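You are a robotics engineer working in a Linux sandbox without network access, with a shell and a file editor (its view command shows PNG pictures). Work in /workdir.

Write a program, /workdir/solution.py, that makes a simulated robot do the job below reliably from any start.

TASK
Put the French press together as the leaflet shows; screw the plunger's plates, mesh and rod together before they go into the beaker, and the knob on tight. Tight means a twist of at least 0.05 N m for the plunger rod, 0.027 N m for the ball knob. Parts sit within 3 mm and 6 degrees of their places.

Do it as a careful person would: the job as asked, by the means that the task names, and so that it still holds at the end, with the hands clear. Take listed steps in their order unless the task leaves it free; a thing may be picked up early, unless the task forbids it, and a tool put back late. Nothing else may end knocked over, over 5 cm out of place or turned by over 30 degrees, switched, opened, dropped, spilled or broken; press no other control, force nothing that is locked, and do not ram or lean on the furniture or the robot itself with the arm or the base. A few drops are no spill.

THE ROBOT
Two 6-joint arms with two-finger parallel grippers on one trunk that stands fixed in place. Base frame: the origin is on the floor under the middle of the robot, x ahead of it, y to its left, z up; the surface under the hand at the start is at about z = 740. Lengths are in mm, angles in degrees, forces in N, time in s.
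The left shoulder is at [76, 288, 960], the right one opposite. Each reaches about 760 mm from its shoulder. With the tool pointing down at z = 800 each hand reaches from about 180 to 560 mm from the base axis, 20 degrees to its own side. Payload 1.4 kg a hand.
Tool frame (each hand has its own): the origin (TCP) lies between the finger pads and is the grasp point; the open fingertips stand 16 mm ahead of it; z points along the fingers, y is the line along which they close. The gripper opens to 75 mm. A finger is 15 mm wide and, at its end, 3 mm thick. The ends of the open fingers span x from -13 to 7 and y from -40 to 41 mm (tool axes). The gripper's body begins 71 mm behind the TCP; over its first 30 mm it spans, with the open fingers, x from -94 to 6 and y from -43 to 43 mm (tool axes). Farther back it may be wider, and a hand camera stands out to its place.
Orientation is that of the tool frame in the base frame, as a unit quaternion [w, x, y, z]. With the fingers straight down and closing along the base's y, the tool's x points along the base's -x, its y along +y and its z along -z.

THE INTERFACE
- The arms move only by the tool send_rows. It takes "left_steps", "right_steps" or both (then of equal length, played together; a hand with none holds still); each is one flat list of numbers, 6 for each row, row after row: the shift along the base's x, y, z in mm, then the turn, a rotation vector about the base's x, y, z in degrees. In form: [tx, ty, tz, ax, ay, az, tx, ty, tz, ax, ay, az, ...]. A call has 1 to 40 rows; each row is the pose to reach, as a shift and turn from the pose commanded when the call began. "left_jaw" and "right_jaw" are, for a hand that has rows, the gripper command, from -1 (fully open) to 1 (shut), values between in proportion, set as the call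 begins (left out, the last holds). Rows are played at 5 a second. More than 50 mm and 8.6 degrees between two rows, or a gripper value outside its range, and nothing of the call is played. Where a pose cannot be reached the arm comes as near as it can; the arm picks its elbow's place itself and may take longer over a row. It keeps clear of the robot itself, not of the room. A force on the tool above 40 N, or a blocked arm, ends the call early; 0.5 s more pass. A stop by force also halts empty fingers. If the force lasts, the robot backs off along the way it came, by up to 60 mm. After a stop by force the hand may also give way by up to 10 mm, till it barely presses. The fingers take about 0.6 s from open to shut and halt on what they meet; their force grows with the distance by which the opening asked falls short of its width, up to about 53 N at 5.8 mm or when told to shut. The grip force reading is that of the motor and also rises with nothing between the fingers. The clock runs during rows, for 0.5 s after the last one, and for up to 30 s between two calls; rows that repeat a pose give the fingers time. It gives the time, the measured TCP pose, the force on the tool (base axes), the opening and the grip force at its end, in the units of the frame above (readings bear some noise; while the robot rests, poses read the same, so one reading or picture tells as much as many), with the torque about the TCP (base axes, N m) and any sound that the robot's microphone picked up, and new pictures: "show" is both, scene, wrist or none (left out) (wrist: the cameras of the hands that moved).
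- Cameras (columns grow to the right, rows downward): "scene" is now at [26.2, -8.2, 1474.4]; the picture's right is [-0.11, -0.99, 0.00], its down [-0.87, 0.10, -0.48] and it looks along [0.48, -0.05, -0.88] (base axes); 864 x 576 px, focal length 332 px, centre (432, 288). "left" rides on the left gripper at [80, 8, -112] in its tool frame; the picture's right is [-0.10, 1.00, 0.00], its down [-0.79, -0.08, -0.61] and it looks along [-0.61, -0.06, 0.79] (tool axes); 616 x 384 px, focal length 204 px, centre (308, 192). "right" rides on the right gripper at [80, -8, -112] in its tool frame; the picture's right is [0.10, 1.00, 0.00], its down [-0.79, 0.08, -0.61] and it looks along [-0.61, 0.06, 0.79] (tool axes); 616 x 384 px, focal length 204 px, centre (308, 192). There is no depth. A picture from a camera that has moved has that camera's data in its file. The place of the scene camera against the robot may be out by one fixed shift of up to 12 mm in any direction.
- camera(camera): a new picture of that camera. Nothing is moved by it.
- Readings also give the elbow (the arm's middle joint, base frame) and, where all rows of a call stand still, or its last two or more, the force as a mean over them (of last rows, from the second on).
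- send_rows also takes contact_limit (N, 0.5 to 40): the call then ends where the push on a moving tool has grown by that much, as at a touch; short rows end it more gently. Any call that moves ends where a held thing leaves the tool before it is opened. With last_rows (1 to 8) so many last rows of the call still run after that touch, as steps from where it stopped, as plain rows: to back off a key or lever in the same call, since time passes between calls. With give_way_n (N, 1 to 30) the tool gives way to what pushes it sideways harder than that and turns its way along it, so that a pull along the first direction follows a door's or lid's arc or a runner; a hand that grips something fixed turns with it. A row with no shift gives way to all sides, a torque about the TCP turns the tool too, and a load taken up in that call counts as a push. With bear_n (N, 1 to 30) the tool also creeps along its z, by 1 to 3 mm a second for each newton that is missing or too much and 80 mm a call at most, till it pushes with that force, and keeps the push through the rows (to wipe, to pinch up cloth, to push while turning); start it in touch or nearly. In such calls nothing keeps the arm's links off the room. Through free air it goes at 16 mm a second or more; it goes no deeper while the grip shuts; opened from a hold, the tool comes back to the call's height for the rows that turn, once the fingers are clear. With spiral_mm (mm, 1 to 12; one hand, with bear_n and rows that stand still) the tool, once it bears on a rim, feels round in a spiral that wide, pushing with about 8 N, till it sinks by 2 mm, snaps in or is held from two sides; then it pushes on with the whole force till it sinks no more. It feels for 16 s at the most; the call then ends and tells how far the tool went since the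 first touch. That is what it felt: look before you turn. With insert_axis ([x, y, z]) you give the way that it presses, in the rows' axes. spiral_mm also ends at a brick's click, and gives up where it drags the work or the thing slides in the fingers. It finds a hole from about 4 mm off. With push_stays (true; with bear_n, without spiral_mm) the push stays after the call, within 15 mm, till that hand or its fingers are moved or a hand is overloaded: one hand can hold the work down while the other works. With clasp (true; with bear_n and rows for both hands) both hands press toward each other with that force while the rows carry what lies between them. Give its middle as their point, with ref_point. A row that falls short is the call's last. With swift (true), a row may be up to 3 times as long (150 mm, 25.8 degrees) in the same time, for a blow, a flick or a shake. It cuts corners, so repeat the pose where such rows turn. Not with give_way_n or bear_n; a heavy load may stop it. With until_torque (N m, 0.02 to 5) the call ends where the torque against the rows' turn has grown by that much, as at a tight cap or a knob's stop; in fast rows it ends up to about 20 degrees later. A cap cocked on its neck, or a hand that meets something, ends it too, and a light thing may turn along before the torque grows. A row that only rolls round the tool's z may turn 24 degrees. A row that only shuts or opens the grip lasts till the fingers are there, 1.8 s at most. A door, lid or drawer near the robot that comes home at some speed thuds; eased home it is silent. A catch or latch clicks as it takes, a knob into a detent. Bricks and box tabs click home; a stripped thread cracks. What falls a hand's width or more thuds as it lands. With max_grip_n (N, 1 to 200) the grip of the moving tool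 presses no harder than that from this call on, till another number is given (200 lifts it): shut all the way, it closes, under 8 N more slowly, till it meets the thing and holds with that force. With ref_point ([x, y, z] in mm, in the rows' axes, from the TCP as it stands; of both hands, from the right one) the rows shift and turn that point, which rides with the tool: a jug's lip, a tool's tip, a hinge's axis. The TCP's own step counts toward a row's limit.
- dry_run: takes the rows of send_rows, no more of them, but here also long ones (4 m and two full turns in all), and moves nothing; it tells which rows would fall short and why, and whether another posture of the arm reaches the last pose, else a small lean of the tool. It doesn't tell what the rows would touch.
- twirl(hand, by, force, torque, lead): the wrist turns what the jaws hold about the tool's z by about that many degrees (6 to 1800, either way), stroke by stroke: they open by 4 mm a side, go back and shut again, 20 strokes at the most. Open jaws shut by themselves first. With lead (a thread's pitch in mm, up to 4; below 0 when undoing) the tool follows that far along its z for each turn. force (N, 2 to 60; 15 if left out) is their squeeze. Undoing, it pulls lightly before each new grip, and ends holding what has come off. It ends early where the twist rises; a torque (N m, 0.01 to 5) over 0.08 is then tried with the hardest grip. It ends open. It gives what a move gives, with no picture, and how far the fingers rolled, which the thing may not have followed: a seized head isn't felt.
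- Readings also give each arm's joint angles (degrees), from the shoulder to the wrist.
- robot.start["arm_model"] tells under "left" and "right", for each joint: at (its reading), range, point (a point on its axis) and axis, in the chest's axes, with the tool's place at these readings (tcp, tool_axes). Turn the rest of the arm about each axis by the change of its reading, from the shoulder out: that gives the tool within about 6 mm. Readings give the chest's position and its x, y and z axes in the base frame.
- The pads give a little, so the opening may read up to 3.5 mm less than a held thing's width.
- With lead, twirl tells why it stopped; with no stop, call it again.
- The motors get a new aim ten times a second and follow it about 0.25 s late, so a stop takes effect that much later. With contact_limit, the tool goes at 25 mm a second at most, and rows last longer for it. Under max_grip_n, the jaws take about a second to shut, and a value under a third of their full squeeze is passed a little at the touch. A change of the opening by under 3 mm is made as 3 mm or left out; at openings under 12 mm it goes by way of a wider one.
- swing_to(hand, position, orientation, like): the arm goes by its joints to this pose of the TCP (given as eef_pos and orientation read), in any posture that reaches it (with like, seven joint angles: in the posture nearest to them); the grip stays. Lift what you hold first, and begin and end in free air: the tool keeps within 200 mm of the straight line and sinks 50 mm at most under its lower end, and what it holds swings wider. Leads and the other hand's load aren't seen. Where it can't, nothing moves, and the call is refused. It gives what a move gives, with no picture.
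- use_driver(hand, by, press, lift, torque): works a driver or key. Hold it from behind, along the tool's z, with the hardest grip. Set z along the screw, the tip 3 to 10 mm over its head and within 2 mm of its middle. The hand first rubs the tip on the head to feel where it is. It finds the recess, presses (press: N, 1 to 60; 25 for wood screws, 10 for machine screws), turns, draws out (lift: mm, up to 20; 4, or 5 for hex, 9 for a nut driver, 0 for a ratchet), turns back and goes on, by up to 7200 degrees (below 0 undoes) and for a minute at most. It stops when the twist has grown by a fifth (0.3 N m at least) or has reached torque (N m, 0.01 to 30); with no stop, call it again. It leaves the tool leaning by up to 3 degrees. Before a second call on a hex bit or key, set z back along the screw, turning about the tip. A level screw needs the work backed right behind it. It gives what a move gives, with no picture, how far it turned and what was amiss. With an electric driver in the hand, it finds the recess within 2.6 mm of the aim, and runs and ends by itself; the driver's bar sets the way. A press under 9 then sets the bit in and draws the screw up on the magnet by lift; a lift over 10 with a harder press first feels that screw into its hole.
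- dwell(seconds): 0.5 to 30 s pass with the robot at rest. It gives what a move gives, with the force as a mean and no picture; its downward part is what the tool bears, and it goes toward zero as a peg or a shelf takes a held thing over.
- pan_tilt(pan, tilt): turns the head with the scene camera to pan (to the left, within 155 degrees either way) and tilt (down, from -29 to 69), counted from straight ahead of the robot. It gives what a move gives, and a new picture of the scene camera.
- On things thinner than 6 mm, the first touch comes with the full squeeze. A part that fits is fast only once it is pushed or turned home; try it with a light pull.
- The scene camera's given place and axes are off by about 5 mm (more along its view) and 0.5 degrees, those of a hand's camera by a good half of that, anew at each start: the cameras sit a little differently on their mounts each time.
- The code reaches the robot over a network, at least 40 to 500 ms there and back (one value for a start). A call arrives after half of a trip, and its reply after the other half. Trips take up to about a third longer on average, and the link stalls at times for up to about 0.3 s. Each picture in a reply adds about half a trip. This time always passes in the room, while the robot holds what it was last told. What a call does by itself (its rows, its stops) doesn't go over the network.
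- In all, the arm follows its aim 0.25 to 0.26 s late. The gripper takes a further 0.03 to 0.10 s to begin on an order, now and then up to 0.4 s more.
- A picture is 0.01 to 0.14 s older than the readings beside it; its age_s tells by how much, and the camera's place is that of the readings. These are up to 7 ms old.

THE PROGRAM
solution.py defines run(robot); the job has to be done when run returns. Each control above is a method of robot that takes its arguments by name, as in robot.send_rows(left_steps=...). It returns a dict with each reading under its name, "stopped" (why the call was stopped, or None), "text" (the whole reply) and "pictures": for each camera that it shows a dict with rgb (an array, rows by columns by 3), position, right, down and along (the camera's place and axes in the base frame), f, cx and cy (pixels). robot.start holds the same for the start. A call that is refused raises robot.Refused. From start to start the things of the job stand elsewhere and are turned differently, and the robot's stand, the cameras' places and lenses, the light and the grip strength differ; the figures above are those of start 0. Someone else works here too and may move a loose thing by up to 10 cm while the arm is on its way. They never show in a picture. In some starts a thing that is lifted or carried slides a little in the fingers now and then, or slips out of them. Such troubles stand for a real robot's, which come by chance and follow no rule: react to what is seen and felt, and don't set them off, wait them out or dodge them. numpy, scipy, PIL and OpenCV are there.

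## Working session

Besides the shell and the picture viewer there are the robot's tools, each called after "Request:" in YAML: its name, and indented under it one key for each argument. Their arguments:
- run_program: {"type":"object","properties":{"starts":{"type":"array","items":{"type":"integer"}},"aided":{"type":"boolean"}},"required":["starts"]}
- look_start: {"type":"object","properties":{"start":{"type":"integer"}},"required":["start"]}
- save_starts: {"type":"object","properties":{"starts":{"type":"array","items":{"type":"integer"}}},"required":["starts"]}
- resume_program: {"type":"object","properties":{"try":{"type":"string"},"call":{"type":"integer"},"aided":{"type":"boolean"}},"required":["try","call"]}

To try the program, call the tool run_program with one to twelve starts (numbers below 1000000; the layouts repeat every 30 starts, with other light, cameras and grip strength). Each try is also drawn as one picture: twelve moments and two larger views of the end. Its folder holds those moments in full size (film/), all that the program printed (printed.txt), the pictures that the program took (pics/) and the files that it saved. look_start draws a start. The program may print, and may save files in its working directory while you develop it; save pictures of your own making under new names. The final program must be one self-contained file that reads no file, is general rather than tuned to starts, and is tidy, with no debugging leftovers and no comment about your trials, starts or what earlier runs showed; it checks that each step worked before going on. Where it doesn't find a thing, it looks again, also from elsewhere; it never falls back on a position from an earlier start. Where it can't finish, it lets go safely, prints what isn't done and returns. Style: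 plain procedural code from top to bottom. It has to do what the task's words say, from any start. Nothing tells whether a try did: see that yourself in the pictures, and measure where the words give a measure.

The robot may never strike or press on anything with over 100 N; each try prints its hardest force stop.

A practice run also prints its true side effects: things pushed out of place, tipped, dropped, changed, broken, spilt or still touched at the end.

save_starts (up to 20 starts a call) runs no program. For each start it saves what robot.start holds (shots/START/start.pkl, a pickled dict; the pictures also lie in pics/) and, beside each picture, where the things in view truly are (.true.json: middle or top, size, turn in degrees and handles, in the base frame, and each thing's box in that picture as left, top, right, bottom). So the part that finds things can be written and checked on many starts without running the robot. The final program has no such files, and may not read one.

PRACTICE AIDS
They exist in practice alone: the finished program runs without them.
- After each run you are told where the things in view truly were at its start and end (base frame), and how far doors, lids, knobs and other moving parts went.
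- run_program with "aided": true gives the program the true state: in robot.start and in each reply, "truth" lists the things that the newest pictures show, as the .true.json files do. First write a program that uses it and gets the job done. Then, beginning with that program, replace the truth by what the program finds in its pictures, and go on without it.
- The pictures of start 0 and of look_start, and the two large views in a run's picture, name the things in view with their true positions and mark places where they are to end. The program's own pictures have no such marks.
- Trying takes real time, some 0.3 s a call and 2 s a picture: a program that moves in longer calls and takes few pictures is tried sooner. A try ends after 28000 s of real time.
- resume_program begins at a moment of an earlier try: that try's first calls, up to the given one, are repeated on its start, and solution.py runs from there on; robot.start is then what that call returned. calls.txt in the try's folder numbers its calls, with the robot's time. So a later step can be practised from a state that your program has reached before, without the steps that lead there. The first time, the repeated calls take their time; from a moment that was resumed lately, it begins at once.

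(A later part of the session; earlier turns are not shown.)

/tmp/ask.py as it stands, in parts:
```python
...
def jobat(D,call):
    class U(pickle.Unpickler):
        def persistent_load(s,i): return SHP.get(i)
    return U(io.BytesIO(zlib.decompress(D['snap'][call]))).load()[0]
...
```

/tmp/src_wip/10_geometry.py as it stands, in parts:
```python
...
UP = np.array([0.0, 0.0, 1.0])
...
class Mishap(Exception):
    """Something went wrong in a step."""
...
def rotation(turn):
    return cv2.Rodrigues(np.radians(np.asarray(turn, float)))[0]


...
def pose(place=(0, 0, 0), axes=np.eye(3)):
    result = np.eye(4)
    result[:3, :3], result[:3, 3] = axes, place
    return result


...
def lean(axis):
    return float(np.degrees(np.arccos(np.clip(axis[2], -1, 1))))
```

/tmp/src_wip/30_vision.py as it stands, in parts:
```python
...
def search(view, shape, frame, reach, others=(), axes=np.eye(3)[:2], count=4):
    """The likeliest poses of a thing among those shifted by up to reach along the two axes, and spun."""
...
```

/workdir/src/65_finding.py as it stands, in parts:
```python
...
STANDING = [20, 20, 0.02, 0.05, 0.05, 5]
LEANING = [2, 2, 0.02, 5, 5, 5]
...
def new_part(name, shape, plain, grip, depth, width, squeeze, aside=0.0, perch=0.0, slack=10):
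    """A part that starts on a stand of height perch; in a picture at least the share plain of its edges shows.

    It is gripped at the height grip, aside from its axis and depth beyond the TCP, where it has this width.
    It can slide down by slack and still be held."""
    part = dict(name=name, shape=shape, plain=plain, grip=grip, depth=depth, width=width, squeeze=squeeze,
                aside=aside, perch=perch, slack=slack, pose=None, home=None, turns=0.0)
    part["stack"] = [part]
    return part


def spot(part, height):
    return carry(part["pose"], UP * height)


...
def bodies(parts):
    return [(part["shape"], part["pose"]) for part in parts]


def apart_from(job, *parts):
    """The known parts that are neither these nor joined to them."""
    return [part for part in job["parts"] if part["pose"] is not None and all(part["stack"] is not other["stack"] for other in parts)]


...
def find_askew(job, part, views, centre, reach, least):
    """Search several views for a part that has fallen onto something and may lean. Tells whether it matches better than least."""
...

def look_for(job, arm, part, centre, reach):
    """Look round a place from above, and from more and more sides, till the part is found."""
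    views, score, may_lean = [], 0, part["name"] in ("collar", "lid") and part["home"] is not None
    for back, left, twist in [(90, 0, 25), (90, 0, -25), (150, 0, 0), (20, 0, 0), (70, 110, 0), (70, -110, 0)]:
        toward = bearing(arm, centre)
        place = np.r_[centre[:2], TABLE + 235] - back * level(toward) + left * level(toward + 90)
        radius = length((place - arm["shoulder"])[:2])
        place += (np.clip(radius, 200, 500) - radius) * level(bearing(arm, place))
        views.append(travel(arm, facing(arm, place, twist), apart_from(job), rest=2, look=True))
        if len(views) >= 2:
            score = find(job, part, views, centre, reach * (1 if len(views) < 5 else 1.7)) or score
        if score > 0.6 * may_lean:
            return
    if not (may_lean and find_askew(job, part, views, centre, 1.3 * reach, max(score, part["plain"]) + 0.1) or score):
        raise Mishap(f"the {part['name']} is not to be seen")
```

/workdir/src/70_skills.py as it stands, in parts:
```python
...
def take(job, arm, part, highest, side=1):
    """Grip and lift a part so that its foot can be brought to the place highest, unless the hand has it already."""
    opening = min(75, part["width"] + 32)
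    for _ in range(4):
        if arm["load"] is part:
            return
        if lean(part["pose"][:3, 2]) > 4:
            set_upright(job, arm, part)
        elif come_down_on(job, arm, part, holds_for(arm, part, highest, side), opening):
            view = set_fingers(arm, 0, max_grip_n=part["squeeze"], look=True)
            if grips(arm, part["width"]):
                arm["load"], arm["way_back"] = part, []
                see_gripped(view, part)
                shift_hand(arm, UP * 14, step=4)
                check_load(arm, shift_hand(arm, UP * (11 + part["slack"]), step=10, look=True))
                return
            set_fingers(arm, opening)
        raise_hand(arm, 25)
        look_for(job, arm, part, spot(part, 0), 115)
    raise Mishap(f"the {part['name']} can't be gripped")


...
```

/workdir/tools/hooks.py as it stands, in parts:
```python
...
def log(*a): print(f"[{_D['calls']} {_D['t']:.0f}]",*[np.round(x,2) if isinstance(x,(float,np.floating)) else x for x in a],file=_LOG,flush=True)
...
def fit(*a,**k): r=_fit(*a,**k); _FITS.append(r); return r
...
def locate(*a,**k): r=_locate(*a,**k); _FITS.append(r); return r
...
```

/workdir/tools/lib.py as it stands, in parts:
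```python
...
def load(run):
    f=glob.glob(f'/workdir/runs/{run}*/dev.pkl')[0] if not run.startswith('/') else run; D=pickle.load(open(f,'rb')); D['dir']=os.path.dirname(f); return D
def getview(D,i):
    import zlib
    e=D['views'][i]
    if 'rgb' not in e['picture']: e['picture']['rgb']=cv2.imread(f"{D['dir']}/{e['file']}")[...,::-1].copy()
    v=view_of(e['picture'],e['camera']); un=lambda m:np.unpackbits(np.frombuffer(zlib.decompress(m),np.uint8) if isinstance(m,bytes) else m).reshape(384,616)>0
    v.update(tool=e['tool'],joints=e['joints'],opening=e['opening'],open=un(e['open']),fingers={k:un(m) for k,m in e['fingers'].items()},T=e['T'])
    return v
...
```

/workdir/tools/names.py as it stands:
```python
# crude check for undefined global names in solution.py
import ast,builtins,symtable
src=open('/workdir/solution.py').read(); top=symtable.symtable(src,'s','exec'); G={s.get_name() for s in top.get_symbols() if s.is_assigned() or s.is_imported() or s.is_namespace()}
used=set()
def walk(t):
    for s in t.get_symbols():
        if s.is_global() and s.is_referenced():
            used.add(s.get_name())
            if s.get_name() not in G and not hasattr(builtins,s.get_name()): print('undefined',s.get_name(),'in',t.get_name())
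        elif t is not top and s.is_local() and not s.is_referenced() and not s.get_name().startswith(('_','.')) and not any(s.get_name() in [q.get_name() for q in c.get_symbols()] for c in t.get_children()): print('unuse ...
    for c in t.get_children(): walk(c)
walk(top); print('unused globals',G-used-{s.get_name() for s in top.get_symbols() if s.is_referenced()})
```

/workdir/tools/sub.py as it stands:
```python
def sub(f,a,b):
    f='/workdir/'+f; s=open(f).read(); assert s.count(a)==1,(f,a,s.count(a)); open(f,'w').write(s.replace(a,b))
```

```bash
cd /workdir; cat > /tmp/flip.py <<'EOF'
__name__='x'; exec(open('/tmp/ask.py').read())
from multiprocessing import Pool
def one(run):
    out=[]
    L=[l for l in open(run) if re.search(r'(find|askew) (lid|collar) True',l)]
    D=load(os.path.dirname(run)+'/dev.pkl')
    last={}
    for l in L:
        ids=eval(re.search(r'True [\d.]* ?(\[[\d, ]*\])',l).group(1)); last[(ids[0],l.split()[3])]=(l,ids)
    for l,ids in last.values():
        call=int(l[1:].split()[0]); name=l.split()[3]
        if call not in D['snap']: continue
        job=jobat(D,call); part=job[name]; views=[getview(D,i) for i in ids]
        if part['pose'] is None or len(part['stack'])>1: continue
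        others=bodies(apart_from(job,part)); sh=part['shape']
        fl=part['pose']@pose(UP*sh['height'],rotation([180,0,0]))
        if 'askew' in l:
            a=np.mean([fit(v,sh,part['pose'],LEANING,others)[1] for v in views]); b=np.mean([locate(v,sh,fl,4,LEANING,others)[1] for v in views])
        else:
            a=np.mean([locate(v,sh,part['pose'],4,STANDING,others)[1] for v in views]); b=np.mean([locate(v,sh,fl,8,STANDING,others)[1] for v in views])
        out.append(f"{run.split('/')[-2]} {l.split()[2]} {name} n{len(ids)} up {a:.2f} flip {b:.2f} {spot(part,0).round()} lean {lean(part['pose'][:3,2]):.0f} | {l.split('|')[1].strip()}")
    return out
for run in sorted(glob.glob('/workdir/runs/04[123]*/log.txt')):
    for o in one(run): print(o,flush=True)
EOF
time python3 /tmp/flip.py 2>&1 | cut -c1-150 > /tmp/flip.txt; grep -v " n4 " /tmp/flip.txt | head -120; grep " n4 " /tmp/flip.txt | awk '{print $3,$6,$8}' | sort | awk '{printf "%s ",$0; if(NR%8==0)print ""}'
```

```text
041_start166 find lid n5 up 0.46 flip 0.36 [ 441. -181.  744.] lean 0 | 440 -180 740 t21 y-94
041_start167 find lid n2 up 0.71 flip 0.48 [ 409. -245.  744.] lean 0 | 410 -245 743 t5 y-96
041_start167 find lid n2 up 0.73 flip 0.48 [ 410. -244.  744.] lean 0 | 410 -244 743 t4 y-81
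041_start169 find lid n5 up 0.92 flip 0.62 [ 286. -192.  740.] lean 0 | 286 -192 740 t0 y-138
041_start169 find lid n2 up 0.71 flip 0.47 [ 459. -303.  744.] lean 0 | 460 -304 742 t4 y-157
041_start169 find collar n2 up 0.72 flip 0.39 [ 503. -169.  740.] lean 0 | 506 -168 740 t0 y-130
041_start171 askew lid n6 up 0.80 flip 0.50 [ 336. -248.  766.] lean 57 | 327 -242 730 t56 y-89
041_start171 find lid n2 up 0.86 flip 0.57 [ 360. -349.  744.] lean 0 | 360 -350 744 t0 y-75
041_start171 askew lid n6 up 0.81 flip 0.51 [ 338. -249.  763.] lean 56 | 326 -248 733 t56 y-35
041_start171 find lid n2 up 0.84 flip 0.55 [ 360. -345.  744.] lean 0 | 361 -345 744 t0 y-22
041_start171 find collar n2 up 0.71 flip 0.38 [ 403. -111.  740.] lean 0 | 402 -111 740 t0 y-69
041_start171 askew lid n6 up 0.79 flip 0.48 [ 334. -253.  763.] lean 50 | 324 -255 733 t50 y39
041_start171 find lid n2 up 0.83 flip 0.56 [ 360. -344.  744.] lean 0 | 361 -344 744 t0 y30
041_start174 find lid n2 up 0.77 flip 0.50 [ 448. -290.  744.] lean 0 | 451 -291 744 t0 y-83
041_start176 askew lid n6 up 0.78 flip 0.52 [ 396. -268.  760.] lean 52 | 388 -276 730 t51 y-65
041_start176 find lid n2 up 0.83 flip 0.55 [ 405. -348.  744.] lean 0 | 407 -348 744 t0 y-78
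041_start176 askew lid n6 up 0.72 flip 0.64 [ 450. -219.  757.] lean 26 | 454 -222 735 t154 y-17
042_start166 askew lid n6 up 0.74 flip 0.62 [ 573. -143.  757.] lean 34 | 438 -168 737 t22 y-110
042_start166 askew lid n6 up 0.71 flip 0.50 [ 565. -144.  757.] lean 2 | 438 -168 737 t22 y-110
042_start167 find lid n2 up 0.77 flip 0.51 [ 408. -248.  744.] lean 0 | 409 -249 743 t5 y-94
042_start167 find lid n2 up 0.77 flip 0.51 [ 408. -243.  744.] lean 0 | 410 -243 743 t4 y-78
042_start167 find collar n2 up 0.72 flip 0.40 [441. -79. 740.] lean 0 | 442 -79 740 t0 y-78
042_start167 find lid n5 up 0.85 flip 0.55 [ 237. -150.  740.] lean 0 | 238 -151 740 t0 y-136
042_start170 find lid n2 up 0.80 flip 0.50 [ 395. -258.  744.] lean 0 | 394 -256 743 t4 y-91
042_start170 askew lid n6 up 0.88 flip 0.56 [ 387. -235.  751.] lean 21 | 392 -233 738 t19 y-79
042_start170 find lid n2 up 0.87 flip 0.59 [ 418. -302.  744.] lean 0 | 419 -299 744 t0 y-82
042_start170 find collar n2 up 0.77 flip 0.37 [431. -88. 740.] lean 0 | 429 -84 740 t0 y-83
042_start170 askew lid n6 up 0.70 flip 0.67 [ 530. -222.  754.] lean 36 | -327 -307 -9 t90 y-178
042_start170 find lid n2 up 0.61 flip 0.65 [ 416. -301.  744.] lean 0 | -327 -307 -9 t90 y-178
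042_start170 find lid n2 up 0.58 flip 0.60 [ 415. -301.  744.] lean 0 | -327 -307 -9 t90 y-178
042_start170 find lid n2 up 0.66 flip 0.67 [ 415. -301.  744.] lean 0 | -327 -307 -9 t90 y-178
042_start170 find lid n2 up 0.62 flip 0.63 [ 416. -297.  744.] lean 0 | -327 -307 -9 t90 y-178
042_start170 find lid n2 up 0.63 flip 0.62 [ 416. -301.  744.] lean 0 | -327 -307 -9 t90 y-178
042_start170 find lid n3 up 0.65 flip 0.64 [ 418. -298.  744.] lean 0 | -327 -307 -9 t90 y-178
042_start170 find lid n2 up 0.58 flip 0.65 [ 415. -301.  744.] lean 0 | -327 -307 -9 t90 y-178
042_start172 find lid n2 up 0.82 flip 0.53 [ 325. -365.  744.] lean 0 | 327 -364 744 t0 y-75
042_start172 find lid n2 up 0.82 flip 0.52 [ 327. -366.  744.] lean 0 | 330 -365 744 t0 y-60
042_start172 find collar n2 up 0.80 flip 0.37 [ 383. -216.  740.] lean 0 | 384 -214 740 t0 y-68
042_start172 askew lid n6 up 0.71 flip 0.57 [ 409. -307.  757.] lean 1 | 336 -330 733 t56 y-68
042_start174 find lid n2 up 0.79 flip 0.53 [ 449. -294.  744.] lean 0 | 452 -293 744 t0 y-83
042_start174 askew lid n6 up 0.85 flip 0.59 [ 420. -158.  745.] lean 32 | 420 -151 727 t33 y-27
042_start174 find lid n2 up 0.82 flip 0.54 [ 456. -314.  744.] lean 0 | 457 -314 744 t0 y-32
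042_start174 askew collar n6 up 0.67 flip 0.37 [ 513. -135.  742.] lean 16 | 515 -132 735 t17 y-30
042_start174 find collar n2 up 0.80 flip 0.41 [ 544. -209.  744.] lean 0 | 546 -210 744 t0 y-31
042_start174 askew lid n6 up 0.65 flip 0.53 [ 548. -211.  757.] lean 35 | 448 -192 730 t133 y132
042_start174 askew lid n6 up 0.78 flip 0.60 [ 449. -307.  757.] lean 1 | 448 -192 730 t133 y132
042_start175 find lid n2 up 0.79 flip 0.45 [ 450. -321.  744.] lean 0 | 453 -325 744 t0 y-117
042_start175 find lid n2 up 0.76 flip 0.80 [ 396. -140.  740.] lean 0 | 398 -143 740 t180 y77
042_start175 find lid n2 up 0.67 flip 0.72 [ 369. -331.  744.] lean 0 | 368 -333 744 t180 y1
042_start175 find lid n2 up 0.61 flip 0.72 [ 369. -332.  744.] lean 0 | 368 -333 744 t180 y1
042_start175 find lid n2 up 0.63 flip 0.73 [ 369. -332.  744.] lean 0 | 368 -333 744 t180 y1
042_start175 find lid n2 up 0.62 flip 0.74 [ 370. -332.  744.] lean 0 | 368 -333 744 t180 y1
042_start175 find lid n2 up 0.62 flip 0.70 [ 370. -332.  744.] lean 0 | 368 -333 744 t180 y1
042_start175 find lid n2 up 0.61 flip 0.71 [ 369. -331.  744.] lean 0 | 368 -333 744 t180 y1
042_start175 find lid n2 up 0.64 flip 0.72 [ 368. -332.  744.] lean 0 | 368 -333 744 t180 y1
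042_start175 find lid n3 up 0.58 flip 0.69 [ 369. -332.  744.] lean 0 | 368 -333 744 t180 y1
042_start175 find lid n2 up 0.61 flip 0.72 [ 370. -332.  744.] lean 0 | 368 -333 744 t180 y1
042_start175 find lid n2 up 0.63 flip 0.74 [ 370. -332.  744.] lean 0 | 368 -333 744 t180 y1
042_start175 find lid n2 up 0.63 flip 0.72 [ 369. -332.  744.] lean 0 | 368 -333 744 t180 y1
042_start177 askew lid n6 up 0.83 flip 0.56 [ 313. -216.  748.] lean 28 | 321 -220 738 t25 y-108
042_start177 find lid n2 up 0.82 flip 0.54 [ 338. -274.  744.] lean 0 | 340 -275 744 t0 y-108
042_start177 askew lid n6 up 0.62 flip 0.58 [ 470. -228.  751.] lean 35 | 352 -179 744 t90 y-133
042_start177 askew lid n6 up 0.67 flip 0.48 [ 329. -272.  757.] lean 1 | 352 -179 744 t90 y-133
043_start168 askew lid n6 up 0.89 flip 0.57 [ 378. -268.  757.] lean 32 | 381 -278 737 t30 y-101
043_start168 find lid n2 up 0.86 flip 0.59 [ 394. -348.  744.] lean 0 | 395 -349 744 t0 y-101
043_start179 find collar n2 up 0.75 flip 0.41 [437. -72. 740.] lean 0 | 437 -72 740 t0 y-68
043_start179 find lid n2 up 0.79 flip 0.55 [ 444. -212.  744.] lean 0 | 445 -211 744 t0 y-76
043_start180 find lid n2 up 0.89 flip 0.60 [ 363. -255.  744.] lean 0 | 364 -254 744 t0 y-76
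043_start181 find collar n2 up 0.74 flip 0.32 [ 417. -194.  740.] lean 0 | 417 -193 740 t0 y-83
043_start181 find lid n2 up 0.79 flip 0.58 [ 330. -340.  744.] lean 0 | 333 -342 744 t0 y-91
043_start182 find collar n2 up 0.73 flip 0.35 [ 445. -122.  740.] lean 0 | 443 -121 740 t0 y-73
043_start182 find lid n2 up 0.70 flip 0.45 [ 396. -326.  744.] lean 0 | 395 -324 744 t0 y-77
043_start183 askew lid n6 up 0.86 flip 0.57 [ 354. -164.  748.] lean 25 | 360 -167 735 t22 y-46
043_start183 find lid n2 up 0.89 flip 0.61 [ 390. -292.  744.] lean 0 | 392 -290 744 t0 y-50
043_start184 find lid n2 up 0.86 flip 0.50 [ 459. -203.  744.] lean 0 | 460 -204 743 t4 y-79
043_start185 find lid n3 up 0.63 flip 0.83 [ 288. -198.  740.] lean 0 | 289 -202 740 t180 y-125
043_start186 askew collar n6 up 0.67 flip 0.34 [ 452. -135.  742.] lean 20 | 450 -135 736 t20 y-83
043_start186 find collar n2 up 0.74 flip 0.37 [ 504. -214.  744.] lean 0 | 505 -216 744 t0 y-82
043_start186 find lid n2 up 0.76 flip 0.53 [ 393. -274.  744.] lean 0 | 395 -276 744 t0 y-94
043_start187 find collar n2 up 0.78 flip 0.38 [ 440. -218.  740.] lean 0 | 440 -218 740 t0 y-97
043_start187 find lid n2 up 0.84 flip 0.57 [ 352. -336.  744.] lean 0 | 352 -336 744 t0 y-94
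043_start188 find lid n2 up 0.81 flip 0.89 [ 317. -258.  740.] lean 0 | 316 -259 740 t180 y-116
043_start189 askew collar n6 up 0.49 flip 0.39 [ 514. -344.  742.] lean 52 | 446 -200 727 t75 y-63
043_start189 find collar n6 up 0.39 flip 0.41 [ 707. -213.  740.] lean 0 | 446 -200 727 t75 y-63
043_start189 askew collar n6 up 0.70 flip 0.38 [ 787. -157.  778.] lean 35 | 446 -200 727 t75 y-63
collar 0.58 0.34 collar 0.65 0.34 collar 0.65 0.36 collar 0.66 0.34 collar 0.67 0.34 collar 0.67 0.36 collar 0.69 0.34 collar 0.69 0.35 
collar 0.71 0.36 collar 0.71 0.39 collar 0.71 0.39 collar 0.73 0.38 collar 0.73 0.39 collar 0.73 0.41 collar 0.74 0.37 collar 0.74 0.39 
collar 0.74 0.39 collar 0.75 0.41 collar 0.76 0.39 collar 0.78 0.40 collar 0.78 0.41 collar 0.79 0.38 collar 0.79 0.38 collar 0.79 0.42 
collar 0.80 0.42 collar 0.82 0.42 lid 0.49 0.36 lid 0.49 0.38 lid 0.50 0.38 lid 0.56 0.47 lid 0.62 0.40 lid 0.62 0.40 
lid 0.66 0.42 lid 0.73 0.49 lid 0.76 0.52 lid 0.77 0.53 lid 0.77 0.53 lid 0.79 0.51 lid 0.79 0.52 lid 0.80 0.53 
lid 0.80 0.54 lid 0.81 0.52 lid 0.81 0.56 lid 0.81 0.56 lid 0.82 0.53 lid 0.82 0.54 lid 0.82 0.54 lid 0.82 0.63 
lid 0.84 0.54 lid 0.86 0.57 lid 0.86 0.58 lid 0.86 0.58 lid 0.86 0.59 lid 0.87 0.56 lid 0.89 0.59 
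real	3m18.284s
user	3m17.007s
sys	0m1.020s
```

```bash
cd /workdir; cp -r src /tmp/src_043; cat > /tmp/ed.py <<'EOF'
exec(open('tools/sub.py').read())
f='src/65_finding.py'
sub(f,'''pose=None, home=None, turns=0.0)''','''pose=None, home=None, lost=False, turns=0.0)''')
sub(f,'''def look_for(job, arm, part, centre, reach):
    """Look round a place from above, and from more and more sides, till the part is found."""
    views, score, may_lean = [], 0, part["name"] in ("collar", "lid") and part["home"] is not None
''','''def right_way_up(job, part, views):
    """Whether the views show a part plainly better in its pose than turned over."""
    shape, others = part["shape"], bodies(apart_from(job, part))
    over = part["pose"] @ pose(UP * shape["height"], rotation([180, 0, 0]))
    up, down = (np.mean([locate(view, shape, frame, 8, STANDING, others)[1] for view in views]) for frame in (part["pose"], over))
    return up > down + 0.13


def look_for(job, arm, part, centre, reach):
    """Look round a place from above, and from more and more sides, till the part is found."""
    may_lean = part["name"] in ("collar", "lid") and part["home"] is not None and len(part["stack"]) == 1
    views, score, last_pose = [], 0, part["pose"]
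''')
sub(f,'''        if score > 0.6 * may_lean:
            return
    if not (may_lean and find_askew(job, part, views, centre, 1.3 * reach, max(score, part["plain"]) + 0.1) or score):
        raise Mishap(f"the {part['name']} is not to be seen")''','''        part["lost"] = not (score > 0.6 and right_way_up(job, part, views) if may_lean else score)
        if not part["lost"]:
            return
    if may_lean and (find_askew(job, part, views, centre, 1.3 * reach, max(score, part["plain"]) + 0.1) or score):
        part["lost"] = not right_way_up(job, part, views)
    if part["lost"]:
        part["pose"] = last_pose
        raise Mishap(f"the {part['name']} is not to be seen, or not the right way up")''')
f='src/70_skills.py'
sub(f,'''    opening = min(75, part["width"] + 32)
    for _ in range(4):
''','''    opening = min(75, part["width"] + 32)
    if part["lost"]:
        look_for(job, arm, part, spot(part, 0), 115)
    for _ in range(4):
''')
EOF
python3 /tmp/ed.py; sed -i 's/        if .askew. in l:/        part["pose"]=part["pose"]; a,b=(np.mean([locate(v,sh,fr,8,STANDING,others)[1] for v in views]) for fr in (part["pose"],fl))\n        if 0:/; s/^        else:$/        elif 0:/' /tmp/flip.py; time python3 /tmp/flip.py 2>&1 | cut -c1-150 > /tmp/flip2.txt; awk '{d=$6-$8; printf "%.2f %s\n",d,$0}' /tmp/flip2.txt | sort -n | awk '$1>0.0 && $1<0.24' | cut -c1-130
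```

```text
0.01 042_start170 find lid n2 up 0.63 flip 0.62 [ 416. -301.  744.] lean 0 | -327 -307 -9 t90 y-178
0.01 042_start170 find lid n3 up 0.65 flip 0.64 [ 418. -298.  744.] lean 0 | -327 -307 -9 t90 y-178
0.01 043_start189 find collar n6 up 0.42 flip 0.41 [ 707. -213.  740.] lean 0 | 446 -200 727 t75 y-63
0.02 043_start189 askew collar n6 up 0.44 flip 0.42 [ 514. -344.  742.] lean 52 | 446 -200 727 t75 y-63
0.04 042_start177 askew lid n6 up 0.64 flip 0.60 [ 470. -228.  751.] lean 35 | 352 -179 744 t90 y-133
0.06 042_start170 askew lid n6 up 0.71 flip 0.65 [ 530. -222.  754.] lean 36 | -327 -307 -9 t90 y-178
0.07 041_start176 askew lid n6 up 0.72 flip 0.65 [ 450. -219.  757.] lean 26 | 454 -222 735 t154 y-17
0.09 041_start169 find lid n4 up 0.56 flip 0.47 [ 478. -349.  744.] lean 0 | 480 -350 744 t0 y-97
0.09 042_start166 askew lid n6 up 0.73 flip 0.64 [ 573. -143.  757.] lean 34 | 438 -168 737 t22 y-110
0.10 041_start166 find lid n5 up 0.46 flip 0.36 [ 441. -181.  744.] lean 0 | 440 -180 740 t21 y-94
0.10 042_start172 askew lid n6 up 0.70 flip 0.60 [ 409. -307.  757.] lean 1 | 336 -330 733 t56 y-68
0.10 042_start174 askew lid n6 up 0.64 flip 0.54 [ 548. -211.  757.] lean 35 | 448 -192 730 t133 y132
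0.11 041_start166 find lid n4 up 0.49 flip 0.38 [ 440. -178.  744.] lean 0 | 440 -180 740 t21 y-94
0.12 041_start166 find lid n4 up 0.50 flip 0.38 [ 439. -179.  744.] lean 0 | 440 -180 740 t21 y-94
0.13 041_start166 find lid n4 up 0.49 flip 0.36 [ 439. -179.  744.] lean 0 | 440 -180 740 t21 y-94
0.16 043_start189 askew collar n6 up 0.73 flip 0.57 [ 787. -157.  778.] lean 35 | 446 -200 727 t75 y-63
0.19 043_start179 find lid n4 up 0.82 flip 0.63 [ 464. -253.  744.] lean 0 | 467 -253 744 t0 y-83
0.20 042_start166 askew lid n6 up 0.71 flip 0.51 [ 565. -144.  757.] lean 2 | 438 -168 737 t22 y-110
0.20 042_start177 askew lid n6 up 0.68 flip 0.48 [ 329. -272.  757.] lean 1 | 352 -179 744 t90 y-133
0.21 042_start166 find lid n4 up 0.61 flip 0.40 [ 470. -235.  744.] lean 0 | 473 -235 744 t0 y-92
0.21 042_start174 askew lid n6 up 0.79 flip 0.58 [ 449. -307.  757.] lean 1 | 448 -192 730 t133 y132
0.21 043_start181 find lid n2 up 0.79 flip 0.58 [ 330. -340.  744.] lean 0 | 333 -342 744 t0 y-91
0.21 043_start186 find lid n2 up 0.74 flip 0.53 [ 393. -274.  744.] lean 0 | 395 -276 744 t0 y-94
0.22 041_start166 find lid n4 up 0.62 flip 0.40 [ 470. -235.  744.] lean 0 | 473 -235 744 t0 y-92
0.23 041_start167 find lid n2 up 0.71 flip 0.48 [ 409. -245.  744.] lean 0 | 410 -245 743 t5 y-96
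0.23 043_start182 find lid n4 up 0.72 flip 0.49 [ 400. -350.  744.] lean 0 | 399 -349 744 t0 y-83
real	3m51.936s
user	3m50.636s
sys	0m1.199s
```

```bash
cd /workdir; python3 tools/build.py; python3 tools/names.py | grep -v unused; python3 tools/names.py | head; awk 'length>132{printf "%s:%d:%d: %s\n",FILENAME,FNR,length,$0}' src/*.py; cat tools/build.py; head -20 solution.py
```

```text
unused radius in arc
unused middle in arc
unused play in locate
unused across in fit_mount
unused along in fit_mount
unused start in send
unused motion in clear_height
unused opening in travel
unused lowest in travel
unused middle in calibrate
src/20_shapes.py:36:142: ROD_IN_SOCKET = lathe(SHAFT, [(8.2, 0), (12.6, 0), (12.6, 11), (8.2, 11)], smooth=ROD["smooth"], faint=[(3, 32), (7, 0), (8.2, 0), (12.6, 0)])
src/30_vision.py:103:136:             step = np.linalg.solve(slopes.T * weights @ slopes + np.diag(stiffness), slopes.T @ (weights * misses) - stiffness * astray)
src/50_motion.py:187:142:     corners = [within_reach(arm, shifted(tool, UP * (heights[k + 1] - lowest))) for k, tool in enumerate(way) if np.ptp(heights[k:k + 3]) > 1]
src/60_survey.py:30:137:             frame, match, points = fit(view, TRAY, pose([*middle, TABLE], rotation(UP * angle)), play, windows=(12, 12, 8, 5, 3, 2, 1.5))
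src/65_finding.py:38:134:     return [part for part in job["parts"] if part["pose"] is not None and all(part["stack"] is not other["stack"] for other in parts)]
src/65_finding.py:105:143:     """Note it where a view shows plainly that a held part has slid down, swung or rolled in the fingers. Others, close below, stop it soon."""
src/65_finding.py:114:146:                 for k in ([0] if shape is KNOB or shape is PLUNGER else range(-3, 4)) for drop in range(0, 9 if others else part["slack"] + 7, 4)]
src/65_finding.py:135:139:             placed, pixels, normals, seen = edge_lines(view, frame, np.vstack([line + across, line - across]), np.vstack([directions] * 2))
src/65_finding.py:159:135:     return all(length((frame - other["pose"])[:2, 3]) > 0.7 * (part["shape"]["radius"] + other["shape"]["radius"]) for other in others)
src/65_finding.py:193:137:     leans = [rotation(tilt * level(angle)) for tilt, apart in [(0, 360), (18, 60), (36, 36), (54, 24)] for angle in range(0, 360, apart)]
src/70_skills.py:125:136:         yaw = best_stance(arm, [load["in_hand"]], spot(guide, seat), mouth - tip - seat + 10, (45, 75), apart_from(job, load, guide))[1]
src/70_skills.py:225:141:     """Whether a view shows a part upright on guide, with its foot seat above that part's foot, and more plainly than what it is to cover."""
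src/70_skills.py:227:140:     bare = locate(view, guide["shape"], guide["pose"], 5, STANDING)[1] if guide["name"] in ("bottom plate", "spring plate", "collar") else 0
src/70_skills.py:297:140:     return move(arm, *[holding(hold, angle, spot(part, 0)) for angle in np.linspace(now, yaw, int(abs(yaw - now) / 25) + 2)[1:]], **options)
src/80_job.py:6:133:     parts = [new_part("frame", FRAME, 0.28, 89, 5, 5.5, 200, aside=32.4), new_part("beaker", BEAKER, 0.25, 104, 4, 60, 25, slack=30),
src/80_job.py:8:140:              new_part("spring plate", SPRING, 0.46, 3, 6, 52, 30, perch=12), new_part("rod", ROD_IN_SOCKET, 0.39, 125, 0, 6, 200, slack=30),
src/80_job.py:11:143:     return dict(parts=parts, robot=robot, left=new_arm(robot, "left"), right=new_arm(robot, "right"), **{part["name"]: part for part in parts})
src/80_job.py:68:133:     arm, other = sorted((job["left"], job["right"]), key=lambda arm: (arm["load"] is None, length(spot(frame, 0) - arm["shoulder"])))
src/80_job.py:124:138:         tight = all([tighten(arm, rod, spring, by_nut, yaw, 14, force, torque) for force, torque in [(15, 0.09), (18, 0.12), (18, 0.13)]])
src/80_job.py:174:148:         tight = [tighten(arm, knob, lid, hold, yaws[4] + 14, knob["width"], force, torque) for force, torque in [(15, 0.09), (20, 0.1), (20, 0.04)]]
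import glob,sys
s=''.join(open(f).read() for f in sorted(glob.glob('/workdir/src/*.py')))
for f in sys.argv[1:]: s+='\n'+open(f).read()
open('/workdir/solution.py','w').write(s.rstrip('\n')+'\n')
compile(s,'solution.py','exec')
import cv2
import numpy as np
from scipy.ndimage import maximum_filter1d
from scipy.optimize import least_squares
from scipy.spatial.transform import Rotation

UP = np.array([0.0, 0.0, 1.0])
TABLE = 740.0


class Mishap(Exception):
    """Something went wrong in a step."""


# ---------------------------------------------------------------- poses (4 x 4, mm and degrees)

def rotation(turn):
    return cv2.Rodrigues(np.radians(np.asarray(turn, float)))[0]
```

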